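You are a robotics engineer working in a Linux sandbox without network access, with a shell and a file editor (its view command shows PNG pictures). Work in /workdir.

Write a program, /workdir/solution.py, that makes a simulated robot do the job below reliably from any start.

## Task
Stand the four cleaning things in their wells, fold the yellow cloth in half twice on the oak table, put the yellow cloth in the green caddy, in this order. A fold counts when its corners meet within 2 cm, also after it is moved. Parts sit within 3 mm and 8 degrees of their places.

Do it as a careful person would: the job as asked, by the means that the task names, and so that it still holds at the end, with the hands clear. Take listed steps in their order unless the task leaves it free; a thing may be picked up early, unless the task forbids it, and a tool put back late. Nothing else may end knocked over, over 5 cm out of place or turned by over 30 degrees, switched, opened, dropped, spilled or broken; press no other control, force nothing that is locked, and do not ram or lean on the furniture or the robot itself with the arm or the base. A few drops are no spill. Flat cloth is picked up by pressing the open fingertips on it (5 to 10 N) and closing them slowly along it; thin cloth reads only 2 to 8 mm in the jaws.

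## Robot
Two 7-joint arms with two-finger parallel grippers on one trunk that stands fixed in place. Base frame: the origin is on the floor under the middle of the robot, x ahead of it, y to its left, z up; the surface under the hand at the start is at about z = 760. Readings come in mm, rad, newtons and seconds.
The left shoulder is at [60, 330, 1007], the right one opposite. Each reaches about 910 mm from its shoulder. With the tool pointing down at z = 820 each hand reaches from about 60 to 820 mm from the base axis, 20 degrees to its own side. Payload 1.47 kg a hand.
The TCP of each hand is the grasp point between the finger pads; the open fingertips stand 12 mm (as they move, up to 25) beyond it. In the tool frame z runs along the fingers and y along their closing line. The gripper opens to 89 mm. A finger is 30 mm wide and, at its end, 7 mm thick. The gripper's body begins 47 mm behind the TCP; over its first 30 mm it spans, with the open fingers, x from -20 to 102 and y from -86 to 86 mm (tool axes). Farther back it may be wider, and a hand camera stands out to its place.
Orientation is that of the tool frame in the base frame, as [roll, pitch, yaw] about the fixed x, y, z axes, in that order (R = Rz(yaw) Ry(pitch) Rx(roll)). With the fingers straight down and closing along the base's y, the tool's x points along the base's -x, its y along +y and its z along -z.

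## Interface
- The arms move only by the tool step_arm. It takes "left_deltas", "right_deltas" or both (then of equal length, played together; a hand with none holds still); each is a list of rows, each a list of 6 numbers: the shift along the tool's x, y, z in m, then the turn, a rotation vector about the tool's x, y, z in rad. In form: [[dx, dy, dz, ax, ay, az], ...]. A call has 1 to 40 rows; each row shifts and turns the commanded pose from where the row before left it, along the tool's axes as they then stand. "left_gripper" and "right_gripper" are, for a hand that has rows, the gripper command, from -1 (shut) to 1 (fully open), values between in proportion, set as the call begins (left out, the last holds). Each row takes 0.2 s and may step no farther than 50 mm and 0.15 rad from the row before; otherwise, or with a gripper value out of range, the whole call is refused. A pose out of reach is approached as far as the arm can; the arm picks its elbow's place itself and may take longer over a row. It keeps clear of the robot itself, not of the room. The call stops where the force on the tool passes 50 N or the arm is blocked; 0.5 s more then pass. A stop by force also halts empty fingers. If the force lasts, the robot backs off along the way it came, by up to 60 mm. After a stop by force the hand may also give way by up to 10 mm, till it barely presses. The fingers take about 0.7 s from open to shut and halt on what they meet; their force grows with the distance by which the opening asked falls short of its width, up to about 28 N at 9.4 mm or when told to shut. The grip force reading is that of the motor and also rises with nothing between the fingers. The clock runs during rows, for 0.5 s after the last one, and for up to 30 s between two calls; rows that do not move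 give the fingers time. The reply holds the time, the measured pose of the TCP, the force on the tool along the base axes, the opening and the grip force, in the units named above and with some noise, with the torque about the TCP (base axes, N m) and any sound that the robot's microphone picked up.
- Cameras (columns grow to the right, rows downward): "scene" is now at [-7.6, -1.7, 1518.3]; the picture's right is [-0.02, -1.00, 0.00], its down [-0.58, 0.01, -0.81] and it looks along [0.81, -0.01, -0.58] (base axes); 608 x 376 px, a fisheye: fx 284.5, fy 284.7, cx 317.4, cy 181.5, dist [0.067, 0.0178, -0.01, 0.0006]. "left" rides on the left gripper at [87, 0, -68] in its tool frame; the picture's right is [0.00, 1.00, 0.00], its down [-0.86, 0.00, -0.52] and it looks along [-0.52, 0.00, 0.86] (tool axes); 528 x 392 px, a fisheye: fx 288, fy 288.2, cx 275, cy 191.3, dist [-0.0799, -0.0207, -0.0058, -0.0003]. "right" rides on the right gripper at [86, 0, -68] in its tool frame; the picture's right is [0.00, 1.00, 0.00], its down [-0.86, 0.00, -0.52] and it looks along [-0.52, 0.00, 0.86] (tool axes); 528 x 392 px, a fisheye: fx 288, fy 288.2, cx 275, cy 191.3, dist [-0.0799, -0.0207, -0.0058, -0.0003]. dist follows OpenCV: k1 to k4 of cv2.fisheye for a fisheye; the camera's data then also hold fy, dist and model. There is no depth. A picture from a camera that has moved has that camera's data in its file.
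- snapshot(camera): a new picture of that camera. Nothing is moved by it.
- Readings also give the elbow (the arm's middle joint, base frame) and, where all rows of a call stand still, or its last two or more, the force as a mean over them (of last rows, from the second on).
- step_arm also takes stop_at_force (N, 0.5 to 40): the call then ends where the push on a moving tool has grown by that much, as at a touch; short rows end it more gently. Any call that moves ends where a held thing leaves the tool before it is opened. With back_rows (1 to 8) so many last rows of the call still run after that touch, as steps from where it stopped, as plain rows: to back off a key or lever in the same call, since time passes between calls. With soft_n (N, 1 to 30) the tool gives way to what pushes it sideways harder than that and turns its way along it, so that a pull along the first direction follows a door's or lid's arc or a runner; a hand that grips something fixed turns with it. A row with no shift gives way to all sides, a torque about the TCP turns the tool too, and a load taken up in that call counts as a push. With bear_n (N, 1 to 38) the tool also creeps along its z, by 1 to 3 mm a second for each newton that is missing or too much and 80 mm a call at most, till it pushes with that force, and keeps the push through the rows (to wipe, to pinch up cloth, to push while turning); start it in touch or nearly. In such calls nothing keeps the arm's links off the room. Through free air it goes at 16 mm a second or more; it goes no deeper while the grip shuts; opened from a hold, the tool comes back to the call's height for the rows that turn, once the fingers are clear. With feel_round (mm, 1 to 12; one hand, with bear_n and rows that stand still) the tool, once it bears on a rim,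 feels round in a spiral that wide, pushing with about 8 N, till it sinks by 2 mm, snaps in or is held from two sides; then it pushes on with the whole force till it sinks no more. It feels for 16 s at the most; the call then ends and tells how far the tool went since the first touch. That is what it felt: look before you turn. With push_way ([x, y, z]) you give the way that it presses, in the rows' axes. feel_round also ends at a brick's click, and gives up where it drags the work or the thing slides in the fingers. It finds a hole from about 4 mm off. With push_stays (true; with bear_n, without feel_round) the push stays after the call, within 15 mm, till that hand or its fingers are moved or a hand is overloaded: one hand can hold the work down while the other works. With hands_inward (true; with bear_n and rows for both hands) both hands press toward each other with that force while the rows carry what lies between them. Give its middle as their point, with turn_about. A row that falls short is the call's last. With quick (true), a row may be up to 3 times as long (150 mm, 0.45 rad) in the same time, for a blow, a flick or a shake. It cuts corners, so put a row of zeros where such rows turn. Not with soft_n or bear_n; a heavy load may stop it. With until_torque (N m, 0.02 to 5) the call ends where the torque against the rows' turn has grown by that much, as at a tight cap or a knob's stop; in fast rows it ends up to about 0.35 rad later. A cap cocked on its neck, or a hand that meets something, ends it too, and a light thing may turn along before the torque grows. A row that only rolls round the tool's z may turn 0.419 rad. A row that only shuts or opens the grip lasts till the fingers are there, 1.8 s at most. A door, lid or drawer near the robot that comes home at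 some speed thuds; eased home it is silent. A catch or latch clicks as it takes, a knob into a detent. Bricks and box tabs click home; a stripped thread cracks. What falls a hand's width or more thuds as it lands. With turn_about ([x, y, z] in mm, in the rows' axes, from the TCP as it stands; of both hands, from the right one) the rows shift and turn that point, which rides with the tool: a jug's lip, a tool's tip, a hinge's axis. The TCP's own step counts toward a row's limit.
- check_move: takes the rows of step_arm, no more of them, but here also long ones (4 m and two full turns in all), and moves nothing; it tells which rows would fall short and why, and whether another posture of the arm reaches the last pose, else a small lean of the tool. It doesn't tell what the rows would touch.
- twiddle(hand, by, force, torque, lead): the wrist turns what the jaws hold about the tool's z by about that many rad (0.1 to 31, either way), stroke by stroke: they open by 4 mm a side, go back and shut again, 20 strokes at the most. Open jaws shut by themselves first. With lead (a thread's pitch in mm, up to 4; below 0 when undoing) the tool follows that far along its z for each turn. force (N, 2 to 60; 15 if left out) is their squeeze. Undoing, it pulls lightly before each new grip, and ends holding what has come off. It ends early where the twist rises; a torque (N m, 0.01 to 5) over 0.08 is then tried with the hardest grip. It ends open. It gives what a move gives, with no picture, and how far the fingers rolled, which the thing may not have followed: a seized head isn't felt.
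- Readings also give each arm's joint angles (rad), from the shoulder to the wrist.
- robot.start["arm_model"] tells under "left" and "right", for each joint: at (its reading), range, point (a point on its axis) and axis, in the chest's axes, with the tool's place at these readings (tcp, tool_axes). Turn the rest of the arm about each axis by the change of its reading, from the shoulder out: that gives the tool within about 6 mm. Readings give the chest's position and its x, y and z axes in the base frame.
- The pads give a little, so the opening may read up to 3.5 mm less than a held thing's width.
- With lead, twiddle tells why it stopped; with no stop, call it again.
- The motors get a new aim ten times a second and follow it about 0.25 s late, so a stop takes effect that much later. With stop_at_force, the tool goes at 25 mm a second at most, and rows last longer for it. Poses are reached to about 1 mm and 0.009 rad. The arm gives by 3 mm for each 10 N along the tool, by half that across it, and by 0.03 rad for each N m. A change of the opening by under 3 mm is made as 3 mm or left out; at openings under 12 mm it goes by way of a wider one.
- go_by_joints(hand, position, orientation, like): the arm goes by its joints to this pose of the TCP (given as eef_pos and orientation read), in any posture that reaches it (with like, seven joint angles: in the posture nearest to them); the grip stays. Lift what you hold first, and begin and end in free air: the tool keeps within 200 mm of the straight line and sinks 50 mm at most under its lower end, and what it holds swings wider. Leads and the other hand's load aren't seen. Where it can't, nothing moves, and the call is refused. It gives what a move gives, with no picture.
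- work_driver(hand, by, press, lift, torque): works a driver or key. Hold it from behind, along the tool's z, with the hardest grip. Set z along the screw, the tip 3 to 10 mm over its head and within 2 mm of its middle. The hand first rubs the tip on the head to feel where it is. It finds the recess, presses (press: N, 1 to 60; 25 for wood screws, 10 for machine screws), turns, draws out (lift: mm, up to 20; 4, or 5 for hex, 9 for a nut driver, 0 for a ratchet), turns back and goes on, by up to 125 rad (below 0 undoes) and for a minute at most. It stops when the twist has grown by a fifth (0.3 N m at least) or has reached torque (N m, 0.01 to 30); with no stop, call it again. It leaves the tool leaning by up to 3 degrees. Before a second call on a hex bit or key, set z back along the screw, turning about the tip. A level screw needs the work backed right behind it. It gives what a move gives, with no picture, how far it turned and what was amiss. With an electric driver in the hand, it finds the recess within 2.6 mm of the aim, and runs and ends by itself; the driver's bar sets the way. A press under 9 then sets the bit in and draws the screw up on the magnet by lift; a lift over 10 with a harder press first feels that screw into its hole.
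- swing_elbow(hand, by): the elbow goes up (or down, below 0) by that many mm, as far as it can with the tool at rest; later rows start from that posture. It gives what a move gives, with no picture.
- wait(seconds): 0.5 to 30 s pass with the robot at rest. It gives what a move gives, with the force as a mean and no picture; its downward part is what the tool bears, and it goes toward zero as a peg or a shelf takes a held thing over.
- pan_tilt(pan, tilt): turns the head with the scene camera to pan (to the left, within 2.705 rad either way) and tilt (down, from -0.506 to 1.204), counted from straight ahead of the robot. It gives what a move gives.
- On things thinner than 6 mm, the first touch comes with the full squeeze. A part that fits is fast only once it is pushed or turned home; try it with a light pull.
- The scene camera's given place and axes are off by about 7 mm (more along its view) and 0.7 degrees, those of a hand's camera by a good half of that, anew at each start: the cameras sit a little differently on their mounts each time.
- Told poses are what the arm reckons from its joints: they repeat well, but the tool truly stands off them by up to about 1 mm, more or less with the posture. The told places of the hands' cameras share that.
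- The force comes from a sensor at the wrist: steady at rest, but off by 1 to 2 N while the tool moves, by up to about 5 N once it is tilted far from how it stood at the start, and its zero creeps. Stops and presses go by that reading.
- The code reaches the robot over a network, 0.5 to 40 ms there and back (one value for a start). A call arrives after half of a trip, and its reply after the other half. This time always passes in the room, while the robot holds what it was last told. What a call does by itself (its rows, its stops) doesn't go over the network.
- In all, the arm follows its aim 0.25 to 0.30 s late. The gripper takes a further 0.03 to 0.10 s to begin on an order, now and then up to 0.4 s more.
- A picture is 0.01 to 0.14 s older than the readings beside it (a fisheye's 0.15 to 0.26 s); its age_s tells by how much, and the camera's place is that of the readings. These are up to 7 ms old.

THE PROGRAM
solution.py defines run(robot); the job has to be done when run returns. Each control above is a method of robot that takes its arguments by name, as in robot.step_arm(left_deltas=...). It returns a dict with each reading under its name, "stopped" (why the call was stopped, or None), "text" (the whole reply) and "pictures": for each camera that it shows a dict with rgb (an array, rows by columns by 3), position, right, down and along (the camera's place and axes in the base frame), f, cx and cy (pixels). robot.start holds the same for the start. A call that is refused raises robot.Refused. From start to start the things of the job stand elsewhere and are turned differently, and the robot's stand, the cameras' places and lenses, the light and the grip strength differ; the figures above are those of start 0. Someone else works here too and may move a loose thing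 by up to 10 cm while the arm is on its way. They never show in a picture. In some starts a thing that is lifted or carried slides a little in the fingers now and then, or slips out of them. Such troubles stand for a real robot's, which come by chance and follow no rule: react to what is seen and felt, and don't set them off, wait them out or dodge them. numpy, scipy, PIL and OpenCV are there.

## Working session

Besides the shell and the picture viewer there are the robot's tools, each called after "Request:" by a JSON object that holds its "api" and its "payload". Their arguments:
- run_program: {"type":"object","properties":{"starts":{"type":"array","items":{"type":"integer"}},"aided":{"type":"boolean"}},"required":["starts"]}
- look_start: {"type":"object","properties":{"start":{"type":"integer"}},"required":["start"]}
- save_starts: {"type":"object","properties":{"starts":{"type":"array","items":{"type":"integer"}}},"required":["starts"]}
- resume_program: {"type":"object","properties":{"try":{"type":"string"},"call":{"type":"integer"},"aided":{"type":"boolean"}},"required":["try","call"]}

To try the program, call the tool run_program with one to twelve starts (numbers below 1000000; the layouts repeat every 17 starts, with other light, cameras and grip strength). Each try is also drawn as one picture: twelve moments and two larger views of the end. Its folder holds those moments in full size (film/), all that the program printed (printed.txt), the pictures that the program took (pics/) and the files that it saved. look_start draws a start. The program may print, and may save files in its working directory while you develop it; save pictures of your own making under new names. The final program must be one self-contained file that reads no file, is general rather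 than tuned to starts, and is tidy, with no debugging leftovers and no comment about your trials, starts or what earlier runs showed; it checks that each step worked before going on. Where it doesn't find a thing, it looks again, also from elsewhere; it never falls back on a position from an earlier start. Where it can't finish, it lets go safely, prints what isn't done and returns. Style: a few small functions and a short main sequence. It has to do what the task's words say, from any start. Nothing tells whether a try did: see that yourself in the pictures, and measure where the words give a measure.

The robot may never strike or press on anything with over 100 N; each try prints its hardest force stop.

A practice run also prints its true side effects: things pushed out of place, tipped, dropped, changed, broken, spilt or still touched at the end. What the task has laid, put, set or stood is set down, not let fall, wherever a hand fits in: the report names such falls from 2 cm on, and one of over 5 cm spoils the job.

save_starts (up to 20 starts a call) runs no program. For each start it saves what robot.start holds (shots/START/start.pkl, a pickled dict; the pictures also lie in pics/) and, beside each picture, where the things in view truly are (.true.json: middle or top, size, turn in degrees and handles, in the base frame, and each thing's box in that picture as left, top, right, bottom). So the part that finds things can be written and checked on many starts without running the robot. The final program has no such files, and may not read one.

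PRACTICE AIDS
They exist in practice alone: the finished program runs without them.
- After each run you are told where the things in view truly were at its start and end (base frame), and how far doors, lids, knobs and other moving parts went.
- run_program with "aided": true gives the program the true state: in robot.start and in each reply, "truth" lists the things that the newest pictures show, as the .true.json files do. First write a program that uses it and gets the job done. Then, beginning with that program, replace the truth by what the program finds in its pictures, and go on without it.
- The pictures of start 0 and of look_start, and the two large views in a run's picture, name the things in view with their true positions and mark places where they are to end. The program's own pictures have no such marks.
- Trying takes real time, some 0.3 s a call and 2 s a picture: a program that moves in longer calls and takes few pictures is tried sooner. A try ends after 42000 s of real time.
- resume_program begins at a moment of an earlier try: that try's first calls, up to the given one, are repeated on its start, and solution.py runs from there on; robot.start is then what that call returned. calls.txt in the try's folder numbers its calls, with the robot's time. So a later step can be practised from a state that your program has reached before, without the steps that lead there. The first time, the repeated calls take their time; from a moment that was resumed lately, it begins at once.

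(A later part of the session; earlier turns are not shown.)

```bash
cd /workdir && cat src/p1.py src/p2.py
```

```text
"""Stand the cleaning things in their wells, fold the cloth twice and lay it in the caddy.

Lengths are in mm and angles in rad, in the robot's base frame. A hand pose is the vector
(x, y, z, yaw, lean x, lean y); at yaw 0 the hand's camera is on the side toward the robot.
"""
import contextlib
import copy
import itertools
from collections import namedtuple

import cv2
import numpy as np
from numpy import pi
from numpy.linalg import norm
from scipy.optimize import least_squares
from scipy.spatial.transform import Rotation

LEFT, RIGHT = BOTH = ('left', 'right')
SHOULDER = {LEFT: np.array([60., 330, 1007]), RIGHT: np.array([60., -330, 1007])}
CAMERA = np.array([87., 0, -68])     # in the tool's axes
TABLE, TRAY, RIM = 760., 764., 786.  # heights of the table, the caddy's floor and its rim
WELL_ROW = -94.4                     # along the caddy, from its middle

# grip: height of the grip; well: place across the caddy; profile: (height, radius);
# marks: (height, colours seen there), the first one on the top.
Item = namedtuple('Item', 'name grip well profile marks')
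ITEMS = (
    Item('lens brush', 50, -77.2, ((0, 8.8), (1, 9), (40, 8.8), (60, 7), (72, 9.8), (80, 10.5), (87, 8.3), (90, 4.5)),
         ((88, 'dark'), (76, 'dark'), (40, 'red'), (25, 'red'), (10, 'red'))),
    Item('swab tube', 62, -36.4, ((0, 11.8), (1, 12), (74, 12), (75, 12.5), (86, 12.5), (88, 11.5)),
         ((88, 'orange'), (82, 'orange'), (68, 'white'), (40, 'white orange'), (7, 'white'))),
    Item('alcohol bottle', 56, 11.6, ((0, 13.7), (3, 15), (60, 15), (70, 9.5), (89, 9.5), (90, 9.2)),
         ((90, 'white'), (83, 'white'), (55, 'teal brown'), (30, 'teal brown'), (6, 'brown'))),
    Item('screen spray', 78, 66.4, ((0, 17.3), (2, 18), (84, 18), (92, 9.5), (114, 9.5), (116, 8.5)),
         ((116, 'blue'), (106, 'blue'), (76, 'white'), (40, 'white blue'), (7, 'white'))),
)


class Failed(Exception):
    """A step did not work."""


# ---------------------------------------------------------------- geometry

def unit(v):
    return np.asarray(v, float) / norm(v)


def angle(v):
    return np.arctan2(v[1], v[0])


def heading(a):
    return np.stack([np.cos(a), np.sin(a)], -1)


def turned(v, a):
    return np.asarray(v, float) @ np.array([heading(a), heading(a + pi / 2)])


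def wrap(a, low=-pi, period=2 * pi):
    return (a - low) % period + low


def at_height(xy, z):
    xy = np.asarray(xy, float)
    return np.concatenate([xy, (0 * xy[..., 0] + z)[..., None]], -1)


def grid(centre, half, step=1.):
    """The points of a square, indexed by x and y."""
    s = np.arange(-half, half + step / 2, step)
    return np.stack(np.meshgrid(centre[0] + s, centre[1] + s, indexing='ij'), -1)


def peak(score):
    return np.unravel_index(score.argmax(), score.shape)


# ---------------------------------------------------------------- seeing

def colour_masks(rgb):
    """Sorts pixels by their channels' ratios and by their brightness against the table's."""
    r, g, b = cv2.split(cv2.GaussianBlur(rgb, (0, 0), .8) + 2)
    wood = (g < .58 * r) & (b < .36 * g)
    light = np.maximum(r, b) / (np.median(r[wood]) if wood.any() else 90)
    g, b = g / r, b / g
    return dict(
        wood=wood, red=(g < .3) & (b > .3), brown=(g < .62) & (light < .64),
        orange=(g > .35) & (g < .7) & (b > .2) & (light > .65),
        white=(g > .57) & (g < 1.15) & (b > .62) & (b < 1.25) & (light > .5),
        dark=(g > .55) & (g < 1.2) & (b > .6) & (light < .62) & (light > .06),
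        blue=(g > .9) & (b > 1.25), teal=(g > 1.05) & (b > .8) & (b < 1.3),
        green=(g > 1.2) & (b < .9), yellow=(g > .64) & (g < 1.1) & (b < .55))


class View:
    """A picture of a hand's camera with that camera's place."""

    def __init__(self, picture, opening):
        self.rgb = picture['rgb'].astype(np.float32)
        self.place = np.array(picture['position'], float)
        u, _, v = np.linalg.svd(np.column_stack([picture[k] for k in ('right', 'down', 'along')]))
        self.axes = u @ v
        self.focal = np.array([picture['f'], picture['fy']])
        self.centre = np.array([picture['cx'], picture['cy']])
        self.angles = np.linspace(0, 1.05, 500)
        self.radii = self.angles * np.polyval([*picture['dist'][::-1], 1], self.angles ** 2)
        rows, columns = np.indices(self.rgb.shape[:2])
        below, aside = rows - self.centre[1] - 28, abs(columns - self.centre[0])
        fingers = (aside < 16 + 1.3 * opening + .6 * below) & ((aside > 1.1 * opening - 8) | (below > 70))
        self.clear = np.uint8(~((below > 0) & fingers | (below > 105)))
        self.masks = colour_masks(self.rgb)
        smooth = cv2.GaussianBlur(self.rgb, (0, 0), .6) + 4
        self.tone = np.dstack([smooth / smooth.sum(2, keepdims=True), .2 * np.log(smooth.sum(2))])

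    def hide(self, points):
        """Leaves out what lies behind these points."""
        cv2.fillConvexPoly(self.clear, cv2.convexHull(np.int32(self.pixels(points).clip(-2000, 2000))), 0)

    def corrected(self, mount):
        """The view with the camera shifted and turned on its mount."""
        view = copy.copy(self)
        view.place = self.place + self.axes @ mount[:3]
        view.axes = self.axes @ Rotation.from_rotvec(mount[3:] / 300).as_matrix()
        return view

    def pixels(self, points):
        v = (points - self.place) @ self.axes
        r = np.hypot(v[..., 0], v[..., 1]) + 1e-9
        bent = np.interp(np.arctan2(r, v[..., 2]), self.angles, self.radii, right=9)
        return v[..., :2] * (bent / r)[..., None] * self.focal + self.centre

    def on_table(self, pixels):
        w = (pixels - self.centre) / self.focal
        r = norm(w, axis=-1, keepdims=True) + 1e-9
        a = np.interp(r, self.radii, self.angles)
        ray = np.concatenate([w * np.sin(a) / r, np.cos(a)], -1) @ self.axes.T
        return self.place[:2] + ray[..., :2] * (TABLE - self.place[2]) / ray[..., 2:]

    def sample(self, image, points):
        """The values of an image of this view at a two-dimensional array of points."""
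        return cv2.remap(np.float32(image), np.float32(self.pixels(points)), None, cv2.INTER_LINEAR)

    def colour(self, names):
        """The mask of the unhidden pixels that have one of the named colours."""
        return np.any([self.masks[name] for name in names.split()], 0) * self.clear

    def map(self, names, xy, z):
        """Where, of a grid of places at one height, the named colours are seen."""
        return self.sample(self.colour(names), at_height(xy, z))


def grain_matches(a, b, centre, half=200):
    """Pairs of pixels at which two views show the same grain of the table."""
    xy = grid(centre, half)
    bare = a.map('wood', xy, TABLE) * b.map('wood', xy, TABLE)
    grain = [v.sample(v.rgb[..., :2].sum(2), at_height(xy, TABLE)) for v in (a, b)]
    grain = [cv2.GaussianBlur(g, (0, 0), 1) / (cv2.GaussianBlur(g, (0, 0), 8) + 5) for g in grain]
    pairs = []
    for i, j in itertools.product(range(40, 2 * half - 40, 24), repeat=2):
        patch = np.s_[i - 24:i + 25, j - 24:j + 25]
        if bare[patch].mean() > .93:
            score = cv2.matchTemplate(grain[1][i - 40:i + 41, j - 40:j + 41], grain[0][patch], cv2.TM_CCOEFF_NORMED)
            if score.max() > .7:
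                pairs.append([a.pixels(at_height(xy[i, j], TABLE)),
                              b.pixels(at_height(xy[i, j] + peak(score) - 16, TABLE))])
    return np.reshape(pairs, (-1, 2, 2))


def fit_mount(views, centre):
    """The error of a camera's mount that makes its views agree on the table's grain."""
    matches = [(a, b, grain_matches(a, b, centre)) for a, b in itertools.combinations(views, 2)]

    def misfit(mount):
        apart = [a.corrected(mount).on_table(m[:, 0]) - b.corrected(mount).on_table(m[:, 1]) for a, b, m in matches]
        return np.concatenate([np.concatenate(apart).ravel(), mount / 4])
    return least_squares(misfit, np.zeros(6), loss='soft_l1', f_scale=.7).x


def edge_strength(view, points, normals, weights, shifts):
    """For each shift of an outline, how strongly the picture changes across it."""
    points = points + at_height(shifts.reshape(-1, 1, 2), 0)
    inner, outer = (view.sample(view.rgb, points + at_height(side * normals, 0)) for side in (-.7, .7))
    change = np.sqrt(norm((inner - outer) * [.6, .8, 1.4], axis=2) + 4)
    return (change @ weights).reshape(shifts.shape[:-1])


def silhouette(view, item, foot):
    """Points and outward normals of the outline that an upright item shows to a view."""
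    height, radius = np.transpose(item.profile)
    z = np.unique(np.r_[np.arange(0, height[-1], 2.), height])
    r, z = np.interp(z, height, radius), z + foot[2]
    scale = (view.place[2] - foot[2]) / (view.place[2] - z)
    middles, radii = (foot - view.place)[:2] * scale[:, None], r * scale
    around = heading(np.linspace(0, 2 * pi, 72, endpoint=False))
    rings = middles[:, None] + radii[:, None, None] * around
    ring, k = np.nonzero((norm(rings[:, :, None] - middles, axis=3) > radii - .02).all(2))
    return at_height(foot[:2] + r[ring, None] * around[k], z[ring]), around[k]


def likeness(view, item, xy, base):
    """For a grid of places, how well a view shows the item's colours there, set off from both sides."""
    toward = view.place[:2] - xy
    toward /= norm(toward, axis=2, keepdims=True) + 1e-9
    aside, marks = turned(toward, pi / 2), []
    for k, (z, names) in enumerate(item.marks):
        r = np.interp(z, *np.transpose(item.profile))
        front = xy + (k > 0) * r * toward
        on, *beside = (view.sample(view.tone, at_height(front + side * max(r + 7, 15) * aside, base + z))
                       for side in (0, 1, -1))
        contrast = norm(beside - on, axis=3).min(0)
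        mark = view.map(names, front, base + z) * (contrast / .14).clip(0, 1)
        marks.append(.6 * mark + .4 * cv2.dilate(mark, None))
    ground = np.maximum(*(view.map('wood orange', xy + side * aside, base) for side in (26, -26)))
    return cv2.GaussianBlur(marks[0] ** .5 * np.mean(marks[1:], 0) ** 1.5 * (1 + np.maximum(ground, base > TABLE)) / 2, (0, 0), 1)


def fit_item(views, item, foot, up_to=120, half=8):
    """The foot of an upright item, refined on its outline up to a height."""
    for shifts in (grid((0, 0), half, .8), grid((0, 0), 1.2, .1)):
        outlines = [silhouette(view, item, foot) for view in views]
        strength = sum(edge_strength(view, points, normals, points[:, 2] < foot[2] + up_to, shifts)
                       for view, (points, normals) in zip(views, outlines))
        foot = foot + at_height(shifts[peak(strength)], 0)
    return foot


def find_item(views, item, centre, half, base=TABLE):
    """The foot of an upright item within a square, or None."""
    xy = grid(centre, half, 2)
    scores = [likeness(view, item, xy, base) for view in views]
    best = peak(np.sum(np.power(scores, 3), 0))
    seen = [view for view, score in zip(views, scores) if score[best] > .42]
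    return fit_item(seen, item, at_height(xy[best], base)) if seen else None


class Caddy(namedtuple('Caddy', 'middle yaw')):
    """The caddy's place; its yaw points from the wells to the tray."""

    def point(self, along, across=0.):
        return self.middle + turned(np.stack(np.broadcast_arrays(along, across), -1), self.yaw)

    def well(self, item):
        return self.point(WELL_ROW, item.well)

    def outline(self):
        """Points and outward normals of the wells' mouths and of the foam around them."""
        around, s = heading(np.linspace(0, 2 * pi, 48, endpoint=False)), np.linspace(-.85, .85, 24)
        points = [self.well(item) + (width_of(item) / 2 + .5) * around for item in ITEMS]
        normals = [around] * len(ITEMS)
        for side in (-1, 1):
            points += [self.point(WELL_ROW + 28.4 * side, 92 * s), self.point(WELL_ROW + 28 * s, 92.4 * side)]
            normals += [heading(self.yaw + a + 0 * s) for a in (0, pi / 2)]
        return at_height(np.concatenate(points), RIM), np.concatenate(normals)


def width_of(item):
    return 2 * item.profile[1][1]


def fit_caddy(views, caddy, half):
    """The caddy's place, refined on the edges that the views show."""
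    for half, step in ((half, 1), (1.6, .2)):
        shifts, points = grid((0, 0), half, step), caddy.outline()[0]
        seen = [view.sample(cv2.erode(view.clear, np.ones((9, 9))), points[None])[0] for view in views]
        turns = [Caddy(caddy.point(WELL_ROW) - WELL_ROW * heading(yaw), yaw)
                 for yaw in caddy.yaw + np.arange(-4, 5) * step / 90]
        strength = np.array([sum(edge_strength(view, *c.outline(), weights, shifts)
                                 for view, weights in zip(views, seen)) for c in turns])
        k, i, j = peak(strength)
        caddy = Caddy(turns[k].middle + shifts[i, j], turns[k].yaw)
    return caddy


def find_caddy(views, centre, half, yaws=np.arange(0, 2 * pi, .05)):
    """The caddy with its middle within a square, or None. A part of it may be hidden."""
    xy, local = grid(centre, half + 172, 4), grid((0, 0), 172, 4)
    green, dark, wood = (np.mean([v.map(c, xy, RIM) for v in views], 0) for c in ('green', 'dark', 'wood'))
    scores = []
    for yaw in yaws:
        along, across = np.moveaxis(turned(local, -yaw), 2, 0)
        inside = (abs(along) < 126) & (abs(across) < 96)
        tray = inside & (along > -66)
        parts = ((green, 2. * tray - 1), (dark, .5 * (inside & ~tray)), (wood, -1. * inside))
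        scores.append(sum(cv2.matchTemplate(seen, np.float32(part), cv2.TM_CCORR) for seen, part in parts))
    k, i, j = peak(np.array(scores))
    if scores[k][i, j] < 400:
        return None
    return fit_caddy(views, Caddy(grid(centre, half, 4)[i, j], yaws[k]), 11)


# ---------------------------------------------------------------- moving

def pose(point, yaw, lean=(0, 0)):
    return np.array([*point, yaw, *lean], float)


ACROSS = -1.5 * pi  # the yaw that closes along x with the camera on the right
PARKED = {LEFT: (pose((470, 130, 1000), ACROSS), [-.4, .2, .9, 1.8, -.1, 1.3, -1]),
          RIGHT: (pose((540, -560, 1000), -pi), [.3, .4, -.9, 1.6, .3, 1.3, -.6])}


def tool_axes(q):
    leaning = Rotation.from_rotvec([q[5], -q[4], 0]) * Rotation.from_rotvec([0, 0, q[3]])
    return leaning.as_matrix() @ np.diag([-1., 1, -1])


def pose_of(point, axes, near):
    """The pose with these tool axes, its yaw within half a turn of `near`."""
    lean = axes[:2, 2] / (norm(axes[:2, 2]) + 1e-12) * np.arccos(np.clip(-axes[2, 2], -1, 1))
    return pose(point, wrap(-angle(tool_axes(pose(point, 0, lean)).T @ axes[:, 0]), near - pi), lean)


def raised(q, by):
    return q + [0, 0, by, 0, 0, 0]


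def azimuth(hand, point):
    return angle(point[:2] - SHOULDER[hand][:2])


def stretch_of(hand, q):
    """How far the wrist is from the shoulder; the arm allows 645 mm."""
    z = tool_axes(q)[:, 2]
    wrist = q[:3] - 247 * z - SHOULDER[hand]
    return np.hypot(wrist @ z, norm(wrist - (wrist @ z) * z) - 76)


def reaching(hand, point, yaw, lean=(0, 0), part=(0, 0, 0), limit=625):
    """The pose that brings a part of the tool to a point, leaning outward if the arm needs it."""
    for extra in np.arange(0, 1, .02):
        q = pose(point, yaw, lean + extra * heading(azimuth(hand, point)))
        q[:3] -= tool_axes(q) @ part
        if stretch_of(hand, q) < limit:
            break
    return q


class Arms:
    """The robot with its newest readings. A goal is a dict of poses by hand."""

    def __init__(self, robot):
        self.robot, self.state = robot, robot.start
        self.mounts = {hand: np.zeros(6) for hand in BOTH}

    def read(self, hand, name):
        return np.array(self.state[f'{hand}_{name}'], float)

    def pose(self, hand):
        point = self.read(hand, 'eef_pos')
        roll = self.read(hand, 'joint angles')[6] * (1 if hand == LEFT else -1)
        axes = Rotation.from_euler('xyz', self.read(hand, 'orientation')).as_matrix()
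        return pose_of(point, axes, azimuth(hand, point) + roll - pi)

    def step(self, rows, opening=None, **options):
        """Plays rows, given by hand, and returns why they were stopped, or None."""
        for hand in rows:
            options[hand + '_deltas'] = np.array(rows[hand], float).tolist()
            if opening is not None:
                options[hand + '_gripper'] = float(np.clip(opening / 44.4 - 1, -1, 1))
        self.state = self.robot.step_arm(**options)
        return self.state['stopped']

    def stay(self, hands, count=1, **options):
        return self.step({hand: np.zeros((count, 6)) for hand in hands}, **options)

    def attempt(self, *goals, stride=45, **options):
        """Moves straight from goal to goal and returns why that was stopped, or None."""
        hands = list(goals[0])
        way = [np.array([self.pose(hand) for hand in hands])]
        for goal in goals:
            change = np.array([goal[hand] for hand in hands]) - way[-1]
            count = max(1, *norm(change[:, :3], axis=1) / stride, *norm(change[:, 3:], axis=1) / .125)
            way += list(np.linspace(way[-1], way[-1] + change, int(np.ceil(count)) + 1)[1:])
        rows = np.array([[[*tool_axes(a).T @ (b - a)[:3] / 1000,
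                           *Rotation.from_matrix(tool_axes(a).T @ tool_axes(b)).as_rotvec()]
                          for a, b in zip(before, after)] for before, after in zip(way, way[1:])])
        for first in range(0, len(rows), 40):
            if self.step(dict(zip(hands, rows[first:first + 40].swapaxes(0, 1))), **options):
                break
        return self.state['stopped']

    def move(self, *goals, **options):
        """Moves through the goals and makes sure of the last one."""
        for way in (goals, goals[-1:]):
            stopped = self.attempt(*way, **options)
            if stopped and 'left the tool' in stopped:
                stopped = self.attempt(*way, **options)
            if stopped:
                raise Failed(f'the arm was stopped ({stopped})')
            short = max(norm((self.pose(hand) - q)[:3]) for hand, q in goals[-1].items())
            if short < 12:
                return
        raise Failed('a place is out of reach')

    def lift(self, hands, by, **options):
        poses = {hand: raised(self.pose(hand), by) for hand in hands}
        self.move({hand: reaching(hand, q[:3], q[3], q[4:], limit=642) for hand, q in poses.items()}, **options)

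    def park(self, hand):
        """Takes a hand aside and gives its arm a posture that is far from the joints' ends."""
        q, joints = PARKED[hand]
        orientation = Rotation.from_matrix(tool_axes(q)).as_euler('xyz').tolist()
        with contextlib.suppress(Failed):
            self.move({hand: q})
        with contextlib.suppress(self.robot.Refused):
            self.state = self.robot.go_by_joints(hand=hand, position=q[:3].tolist(), orientation=orientation, like=joints)

    def look(self, hand):
        self.robot.wait(seconds=.5)
        picture = self.robot.snapshot(camera=hand)['pictures'][hand]
        return View(picture, self.read(hand, 'grip_width')).corrected(self.mounts[hand])


def viewpoint(hand, xy, z, yaw):
    """The pose whose camera looks nearly straight down from this place."""
    return reaching(hand, at_height(xy, z), yaw, -.4 * heading(yaw), CAMERA)


def survey(arms):
    """Looks over the table from four sides with each hand and calibrates the cameras on that."""
    views = {hand: [] for hand in BOTH}
    arms.lift(BOTH, 60, opening=0)
    for x, y, yaw in ((540, 260, -.5), (590, 230, -pi / 2), (620, 320, -pi), (590, 370, -1.45 * pi)):
        arms.move({LEFT: viewpoint(LEFT, (x, y), 1150, yaw), RIGHT: viewpoint(RIGHT, (x, y - 600), 1150, yaw)})
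        for hand in BOTH:
            views[hand].append(arms.look(hand))
    for hand in BOTH:
        arms.mounts[hand] = fit_mount(views[hand], (640, SHOULDER[hand][1] * .9))
    return [view.corrected(arms.mounts[hand]) for hand in BOTH for view in views[hand]]
```

```bash
cd /workdir && cat src/p4.py src/p5.py src/p6.py
```

```text
# ---------------------------------------------------------------- seeing the cloth

SIDE = 292  # of the cloth
Box = namedtuple('Box', 'middle yaw size')


def outline_in(view, centre, half=280, z=TABLE + 2):
    """The outline of the cloth within a square, counterclockwise, or None."""
    xy = grid(centre, half)
    mask = cv2.morphologyEx(np.uint8(view.map('yellow', xy, z) > .5), cv2.MORPH_OPEN, np.ones((5, 5)))
    contours = cv2.findContours(mask, cv2.RETR_EXTERNAL, cv2.CHAIN_APPROX_NONE)[0]
    contours = [c for c in contours if cv2.contourArea(c) > 10 * half]
    if not contours:
        return None
    columns, rows = max(contours, key=cv2.contourArea)[:, 0].T
    return xy[rows, columns]


def middle_of(outline):
    moments = cv2.moments(np.float32(outline))
    return np.array([moments['m10'], moments['m01']]) / moments['m00']


def outermost(outline, direction):
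    return outline[(outline @ heading(direction)).argmax()]


def box_of(outline):
    """The rectangle around an outline; its yaw is that of the side nearest to x."""
    middle, _, degrees = cv2.minAreaRect(np.float32(outline))
    yaw = wrap(np.radians(degrees), -pi / 4, pi / 2)
    return Box(np.array(middle), yaw, np.ptp(turned(outline, -yaw), axis=0))


def side_from(outline, corner, way):
    """A corner set onto the side that leaves it this way round, and that side's direction."""
    run = outline[(norm(outline - corner, axis=1).argmin() + way * np.arange(8, 90)) % len(outline)]
    run = run[norm(run - corner, axis=1) < 66]
    along = np.linalg.svd(run - run.mean(0))[2][0]
    along *= np.sign(along @ (run.mean(0) - corner))
    return run.mean(0) + along * (along @ (corner - run.mean(0))), along


def heap_corners(outline):
    """The corners at the two ends of the heap's open hem, by the hand that is to take them."""
    right = outermost(outline, -2.1)
    return {LEFT: outermost(outline, angle(right - middle_of(outline)) + 2.6), RIGHT: right}


def front_edge(views):
    """The x of the table's front edge."""
    xy = grid((450, -230), 220)
    wood = sum(view.map('wood', xy, TABLE) for view in views)
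    seen = sum(view.sample(view.clear, at_height(xy, TABLE)) for view in views)
    return xy[(np.median(wood / (seen + .1), axis=1) > .5).argmax(), 0, 0] - .5


def bare_strips(views, edge):
    """The values of y at which the table holds nothing but the cloth, as far in as the cloth needs."""
    xy = grid((edge + 150, -280), 440, 2)[152:290]
    bare = np.max([view.map('wood yellow orange', xy, TABLE) for view in views], 0)
    return xy[0, cv2.medianBlur(bare, 5).min(0) > .4, 1]


# ---------------------------------------------------------------- handling the cloth

TIP = 24.5  # the shut fingertips, beyond the TCP
LEG = 116.5  # the cloth that is left on either side of a pinch at its middle
INSET = 36  # from the corners of the folded cloth to the grip that carries it


def tips_at(hand, xy, height, yaw, lean=(0, 0), limit=620):
    """The pose with the shut fingertips at this height over the table."""
    return reaching(hand, at_height(xy, TABLE + height), yaw, lean, (0, 0, TIP), limit)


def tips_of(q):
    return q[:3] + TIP * tool_axes(q)[:, 2]


def setback(opening):
    """How far open fingertips stand behind shut ones."""
    return np.interp(opening, [35, 44, 67, 89], [0, .9, 4.9, 12])


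def cloth_lane(bench):
    """The y of the middle of the bare lane, as near to both arms as can be, in which the cloth is worked."""
    rim = bench.caddy.point(*np.meshgrid([-126, 126], [-96, 96]))[..., 1].min()
    left = min(-60, rim - 22, *(bench.caddy.well(item)[1] - 100 for item in ITEMS))
    for y in np.arange(left - SIDE / 2, -450, -4):
        if np.sum(abs(bench.bare - y) < SIDE / 2 + 16) >= SIDE / 2 + 15:
            return y
    raise Failed('there is no room to spread the cloth')


def overlook(bench):
    """Looks down on the cloth with the right hand and returns its outline."""
    for aside in ((0, 0), (0, 0), (0, 0), (0, -200), (150, 0), (-100, 100)):
        centre = np.add(bench.cloth, aside)
        bench.arms.move({RIGHT: viewpoint(RIGHT, centre - [62, 0], 1160, -pi)}, opening=0)
        outline = outline_in(bench.arms.look(RIGHT), centre)
        if outline is not None:
            bench.cloth = middle_of(outline)
            if norm((bench.cloth - centre) * [1, .3]) < 35:
                return outline
    raise Failed('the cloth is not to be seen')


def press_level(arms, hands, force):
    """Presses the open fingers down and tips each hand till both of its fingers bear alike."""
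    def twist(hand):
        return tool_axes(arms.pose(hand))[:, 0] @ arms.read(hand, 'torque')
    free = {hand: twist(hand) for hand in hands}
    arms.stay(hands, 5, bear_n=force)
    for _ in range(3):
        uneven = {hand: twist(hand) - free[hand] for hand in hands}
        if all(abs(uneven[hand]) < .07 and arms.read(hand, 'contact_force')[2] > force / 2 for hand in hands):
            break
        arms.step({hand: [[0, 0, 0, .07 * uneven[hand], 0, 0], [0] * 6, [0] * 6] for hand in hands}, bear_n=force)


def slide(arms, start, yaw, way, opening=76):
    """Presses the right hand's open fingers on the cloth and slides it along a way of places and turns."""
    down = tips_at(RIGHT, start, 7 - setback(opening), yaw, limit=640)
    arms.move({RIGHT: tips_at(RIGHT, start, 70, yaw)}, {RIGHT: down}, opening=opening)
    press_level(arms, [RIGHT], 6)
    q = arms.pose(RIGHT)
    arms.attempt(*({RIGHT: q + [*(xy - start), 0, turn, 0, 0]} for xy, turn in way), stride=20, bear_n=6)
    arms.lift([RIGHT], 70)


def pinch_place(hand, xy, yaw, opening):
    """The pose with both open fingertips on the table, leaning about the closing line if the arm needs it."""
    outward = heading(yaw) * np.sign(heading(yaw) @ (xy - SHOULDER[hand][:2]))
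    for lean in np.arange(0, .6, .02):
        q = tips_at(hand, xy + min(8, 80 * lean) * outward, 15 * np.sin(lean) - setback(opening), yaw, lean * outward, 999)
        if stretch_of(hand, raised(q, 20)) < 640:
            break
    return q


def pinch(arms, places, opening):
    """Pinches up a ridge of cloth at each hand's place and tells whether all hands hold one."""
    hands = list(places)
    arms.move({hand: reaching(hand, q[:3] + [0, 0, 60], q[3], q[4:], limit=642) for hand, q in places.items()},
              {hand: raised(q, 7) for hand, q in places.items()}, opening=opening)
    press_level(arms, hands, 8)
    arms.stay(hands, 2, bear_n=8, opening=0)
    arms.attempt({hand: raised(arms.pose(hand), 12) for hand in hands})
    return all(1.5 < arms.read(hand, 'grip_width') < 7 for hand in hands)


def unpinch(arms, hands, opening, onward=0):
    """Opens the fingers while they press on the cloth, which draws its ridge flat."""
    count = int(np.ceil(opening / 18))
    arms.stay(hands, 4, bear_n=7)
    for k in range(count):
        rows = {hand: [[*tool_axes(arms.pose(hand))[0] * onward / count / 3000, 0, 0, 0]] * 3 for hand in hands}
        arms.step(rows, opening=opening * (k + 1) / count, bear_n=7)
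    arms.lift(hands, 50, stride=25)


def draw_taut(arms, holding_at, span):
    """Parts the hands, which hold the cloth between them, till it pulls. Returns a span just short of that."""
    def tension():
        return (arms.read(RIGHT, 'contact_force') - arms.read(LEFT, 'contact_force'))[1] / 2
    slack = tension()
    for span in np.arange(span + 7, SIDE + 20, 7):
        arms.move(holding_at(span))
        if tension() > slack + .6:
            return span - 5.5
    raise Failed('the cloth has slipped from a hand')


def fetch_heap(bench):
    """Slides the heap till the left hand can reach its corner. Returns the corners."""
    for _ in range(4):
        outline = overlook(bench)
        corners = heap_corners(outline)
        shift = np.minimum([bench.edge + 180, bench.lane + 110] - corners[LEFT], [0, 200])
        if norm(corners[LEFT] - [30, 0] - SHOULDER[LEFT][:2]) < 725 or norm(shift) < 45:
            break
        corner, along = side_from(outline, corners[LEFT], 1)
        start = corner + 70 * along + 52 * turned(along, pi / 2)
        slide(bench.arms, start, wrap(angle(along), -1.5 * pi), [(start + shift, 0)], 60)
    return outline, corners


def take_corner(arms, hand, outline, corner):
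    """Pinches the side of the cloth next to a corner."""
    way, straight = (1, ACROSS) if hand == LEFT else (-1, -pi / 2)

    def place(inward, opening):
        yaw = straight + wrap(angle(along) - pi)
        return pinch_place(hand, corner + inward * along + 5 * turned(along, way * pi / 2), yaw, opening)
    corner, along = side_from(outline, corner, way)
    for inward, opening in ((29, 42), (44, 50), (58, 50), (36, 56)):
        q = place(inward, opening)
        arms.move({hand: reaching(hand, q[:3] + [0, 0, 110], q[3], q[4:], limit=642)}, opening=opening)
        outline = outline_in(arms.look(hand), corner)
        if outline is None or norm(outline - corner, axis=1).min() > 30:
            raise Failed('the corner is gone')
        near = outline[norm(outline - corner, axis=1) < 36]
        corner, along = side_from(outline, outermost(near, angle(along) - way * .75 * pi), way)
        if pinch(arms, {hand: place(inward, opening)}, opening):
            return
        unpinch(arms, [hand], opening + 6)
    raise Failed('a corner cannot be pinched')


def spread(bench):
    """Takes the heap up by two corners and draws it flat onto the table over the front edge."""
    arms = bench.arms

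    def holding_at(x, span, height):
        lean = .15 * (height > 20)
        return {LEFT: tips_at(LEFT, (bench.edge + x, bench.lane + span / 2), height, ACROSS, (0, -lean)),
                RIGHT: tips_at(RIGHT, (bench.edge + x, bench.lane - span / 2), height, -pi / 2, (0, lean))}
    bench.lane = cloth_lane(bench)
    outline, corners = fetch_heap(bench)
    arms.park(RIGHT)
    take_corner(arms, LEFT, outline, corners[LEFT])
    q = arms.pose(LEFT)
    arms.move({LEFT: tips_at(LEFT, tips_of(q)[:2], 25, q[3], -.5 * heading(q[3]))})
    take_corner(arms, RIGHT, outline, corners[RIGHT])
    arms.lift(BOTH, 90, stride=30)
    arms.move(holding_at(60, 245, 285), stride=30)
    span = draw_taut(arms, lambda span: holding_at(60, span, 285), 245)
    arms.move(*(holding_at(x, span, height) for x, height in ((-50, 285), (-50, 90), (60, 35), (230, 22))), stride=35)
    arms.move(holding_at(238, span, 7), stride=12)
    unpinch(arms, BOTH, 36, 11)
    bench.cloth = (bench.edge + 135, bench.lane)
    arms.park(LEFT)


def pinch_middles(bench):
    """Pinches both sides of the flat cloth and tells whether each pinch is at the middle of its side."""
    def leg(hand, side):
        tips = tips_of(arms.pose(hand))[:2]
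        near = outline_in(arms.look(hand), tips - LEG * onward, 70)
        return 0 if near is None else (tips - outermost(near, side * .75 * pi)) @ onward
    arms, outline = bench.arms, overlook(bench)
    corners = outermost(outline, .75 * pi), outermost(outline, -.75 * pi)
    leftward = unit(corners[0] - corners[1])
    onward, places = turned(leftward, -pi / 2), {}
    if abs(norm(corners[0] - corners[1]) - SIDE) > 30:
        raise Failed('the cloth does not lie flat')
    for hand, corner, side in zip(BOTH, corners, (1, -1)):
        middle = outermost(outline[abs((outline - corner) @ onward - SIDE / 2) < 1], angle(side * leftward))
        places[hand] = pinch_place(hand, middle - 9 * side * leftward, ACROSS + angle(onward), 66)
    return pinch(arms, places, 66) and abs(leg(LEFT, 1) - LEG) < 7.5 and abs(leg(RIGHT, -1) - LEG) < 7.5


def fold_once(bench):
    """Lifts the flat cloth by the middles of its sides, so that it hangs double, and lays it down."""
    arms = bench.arms

    def holding_at(x, span, height):
        return {hand: tips_at(hand, (bench.edge + x, bench.lane + side * span / 2), height, ACROSS)
                for hand, side in zip(BOTH, (1, -1))}
    for _ in range(5):
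        if pinch_middles(bench):
            break
        unpinch(arms, BOTH, 80, np.clip(bench.edge + 145 - arms.pose(RIGHT)[0], -10, 25))
        arms.park(LEFT)
    else:
        raise Failed('its middle cannot be pinched')
    arms.move(holding_at(170, 252, 160), stride=25)
    span = draw_taut(arms, lambda span: holding_at(170, span, 160), 252)
    arms.move(holding_at(195, span, 128), stride=15)
    arms.move(*(holding_at(x, span, height) for x, height in ((145, 105), (90, 55), (45, 8))), stride=20)
    arms.stay(BOTH, opening=25)
    arms.lift(BOTH, 70, stride=25)
    bench.cloth = (bench.edge + 100, bench.lane)
    arms.park(LEFT)


def check_fold(outline, size):
    """Makes sure that the cloth is of the size that its folds should have left, and returns its box."""
    box = outline is not None and box_of(outline)
    if not box or abs(box.size - size).max() > 30:
        raise Failed('the corners do not meet')
    return box


def turn_to_edge(bench, overhang, size):
    """Gives the folded cloth a quarter turn and slides its near end over the table's edge."""
    box = check_fold(overlook(bench), size)
    length, turn = box.size[1] - 8, pi / 2 - box.yaw
    clear = np.array([bench.edge + length / 2 - 3, min(box.middle[1], bench.lane + SIDE / 2 - .56 * length - 5)])
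    bench.cloth = np.array([bench.edge + length / 2 - overhang, bench.lane + 65])
    slide(bench.arms, box.middle, box.yaw - pi,
          [((box.middle + 2 * clear) / 3, .2 * turn), (clear, .45 * turn), (clear, turn), (bench.cloth, turn)])


def square_up(bench, overhang):
    """Slides the folded cloth till it overhangs the table squarely. Returns its near left corner."""
    for attempt in range(6):
        outline = overlook(bench)
        box, corner = box_of(outline), outermost(outline, .75 * pi)
        excess = bench.edge - overhang - outline[abs(outline[:, 1] - corner[1] + 28) < 20, 0].min()
        if abs(excess) < 4 + attempt / 2 and abs(box.yaw) < .06 + .02 * attempt:
            return corner
        slide(bench.arms, box.middle, box.yaw - pi / 2, [(box.middle + [excess + np.clip(excess, -4, 4), 0], -1.1 * box.yaw)])
    raise Failed('it cannot be brought to the edge')


def swing_of(bench):
    """How far the left hand has to point to the right to reach the cloth at the table's edge."""
    return np.clip((bench.lane + 225) / 400, -.35, 0)


def pitched(bench, x, y, height, pitch):
    """The left hand by its fingertips, pitched down from level, with its closing line in the x-z plane."""
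    level = tool_axes(pose((0, 0, 0), ACROSS + swing_of(bench), pi / 2 * heading(swing_of(bench))))
    axes = Rotation.from_rotvec([0, pitch, 0]).as_matrix() @ level
    return {LEFT: pose_of([x, y, TABLE + height] - TIP * axes[:, 2], axes, ACROSS)}


def scoop(bench, overhang, inset, thickness):
    """Grips the overhanging end of the folded cloth by its faces, with all of its layers.

    The overhang has to let a finger under without drooping. Returns the grip's x and y and its depth.
    """
    arms, x = bench.arms, bench.edge + 4.5 + 15 * swing_of(bench)
    for more in (0, 4, -3):
        corner = square_up(bench, overhang + more)
        y = corner[1] - inset
        way_in = [{LEFT: reaching(LEFT, (x - 25, y + 60, 960), ACROSS)}, pitched(bench, x - 50, y, 120, .45),
                  pitched(bench, x - 50, y, -2.5, .35), pitched(bench, x, y, -2.5, .35)]
        arms.park(RIGHT)
        arms.move(way_in[0], opening=50)
        arms.move(*way_in[1:], stride=30)
        arms.move(pitched(bench, x, y, 21.5, .35), stride=12)
        arms.stay([LEFT], opening=0)
        if arms.read(LEFT, 'grip_width') > thickness:
            return x, y, x - corner[0] + 2
        arms.stay([LEFT], opening=50)
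        arms.move(*way_in[::-1], stride=20)
        arms.park(LEFT)
        slide(arms, bench.cloth, -pi / 2, [(bench.cloth + [30, 0], 0)])
    raise Failed('its layers cannot be gripped')


def fold_again(bench):
    """Carries the near end of the folded strip over onto its far end."""
    arms = bench.arms
    turn_to_edge(bench, 26, (SIDE / 2, SIDE))
    x, y, depth = scoop(bench, 25, 52, 2.55)

    def stretch(back):
        return stretch_of(LEFT, pitched(bench, x + SIDE - back - 28 - 2 * depth, y, 20, 1.5)[LEFT])
    back = next((back for back in range(0, 70, 5) if stretch(back) < 625), 70)
    way = [(-back / 2, 35, .55), (-back - 15, 55, .7)] if back else []
    way += [(-back - 20 * (back > 0), 85, 1), (10 - back, 120, 1.3), (60 - back, 125, 1.5)]
    arms.move(*(pitched(bench, x + on, y, height, pitch) for on, height, pitch in way), stride=20)
    far = outermost(outline_in(arms.look(LEFT), (x + 120, y)), .25 * pi)
    x, y = far - [depth + 4, 48]
    arms.move(*(pitched(bench, x - short, y, height, 1.5) for short, height in ((55, 100), (15, 55), (0, 20))), stride=15)
    arms.stay([LEFT], opening=36)
    arms.move(pitched(bench, x + 8, y, 65, 1.4), stride=12)
    bench.cloth = far - SIDE / 4
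    arms.park(LEFT)


def lay_in_tray(bench):
    """Lowers the hanging cloth into the tray, far side first, with the hand's camera turned from the wells."""
    def laying(on, height, lean=0):
        tray = bench.caddy.point(29)
        yaw = wrap(bench.caddy.yaw + pi, azimuth(LEFT, tray) - 2 * pi)
        way = heading(yaw + pi / 2)
        return {LEFT: tips_at(LEFT, tray + on * way + (SIDE / 4 - INSET) * heading(yaw), TRAY - TABLE + height, yaw, -lean * way, 640)}
    arms = bench.arms
    arms.move({LEFT: tips_at(LEFT, arms.pose(LEFT)[:2] + [0, 40], 270, ACROSS)}, laying(-40, 270), stride=30)
    bench.follow_caddy(arms.look(LEFT))
    arms.move(laying(-25, 230, .8), laying(-25, 150, .8), stride=25)
    arms.move(laying(0, 100, .8), laying(28, 50, .7), laying(50, 10, .45), stride=18)
    arms.stay([LEFT], opening=22)
    arms.move(laying(66, 24, .5), laying(85, 50, .5), laying(85, 170, .3), stride=15)


def put_in_caddy(bench):
    """Takes the folded cloth by its open side, next to its corners, and lays it into the caddy."""
    look_at_caddy(bench)
    bench.arms.park(LEFT)
    turn_to_edge(bench, 23, SIDE / 2)
    x, y, _ = scoop(bench, 23, INSET, 4.15)
    bench.arms.move(*(pitched(bench, x + on, y, height, pitch)
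                      for on, height, pitch in ((5, 60, .7), (35, 130, 1.2), (55, 200, 1.4))), stride=25)
    lay_in_tray(bench)
    outline = outline_in(look_at_caddy(bench), bench.caddy.point(29), 130, TRAY + 6)
    if norm(check_fold(outline, SIDE / 2).middle - bench.caddy.point(29)) > 35:
        raise Failed('it does not lie in the tray')


# ---------------------------------------------------------------- the job

STEPS = (('finding the things', Bench.look_over),
         ('standing the cleaning things in their wells', stand_items),
         ('spreading the cloth', spread),
         ('the first fold', fold_once),
         ('the second fold', fold_again),
         ('putting the cloth in the caddy', put_in_caddy))


def let_go(bench):
    """Sets down on the table whatever the hands still hold, and lifts them."""
    arms = bench.arms
    poses = {hand: arms.pose(hand) for hand in BOTH
             if arms.read(hand, 'grip_width') > 1.2 and arms.read(hand, 'gripper_force') > 12}
    if poses:
        inward = max(max(0, bench.edge + 40 - q[0]) * (q[2] > CRUISE) for q in poses.values())
        over = {hand: q + [inward, 0, 0, 0, 0, 0] for hand, q in poses.items()}
        arms.attempt(over)
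        arms.attempt({hand: raised(q, TABLE + 8 - tips_of(q)[2]) for hand, q in over.items()}, stride=15, stop_at_force=4)
        arms.stay(poses, opening=55)
    for hand in BOTH:
        arms.attempt({hand: raised(arms.pose(hand), max(0, 980 - arms.pose(hand)[2]))})


def run(robot):
    bench = Bench(Arms(robot))
    for k, (_, step) in enumerate(STEPS):
        try:
            step(bench)
        except (Failed, robot.Refused) as trouble:
            print(f'Not done: {", ".join(name for name, _ in STEPS[k:])} ({trouble}).')
            let_go(bench)
            return
    print('Done.')
```

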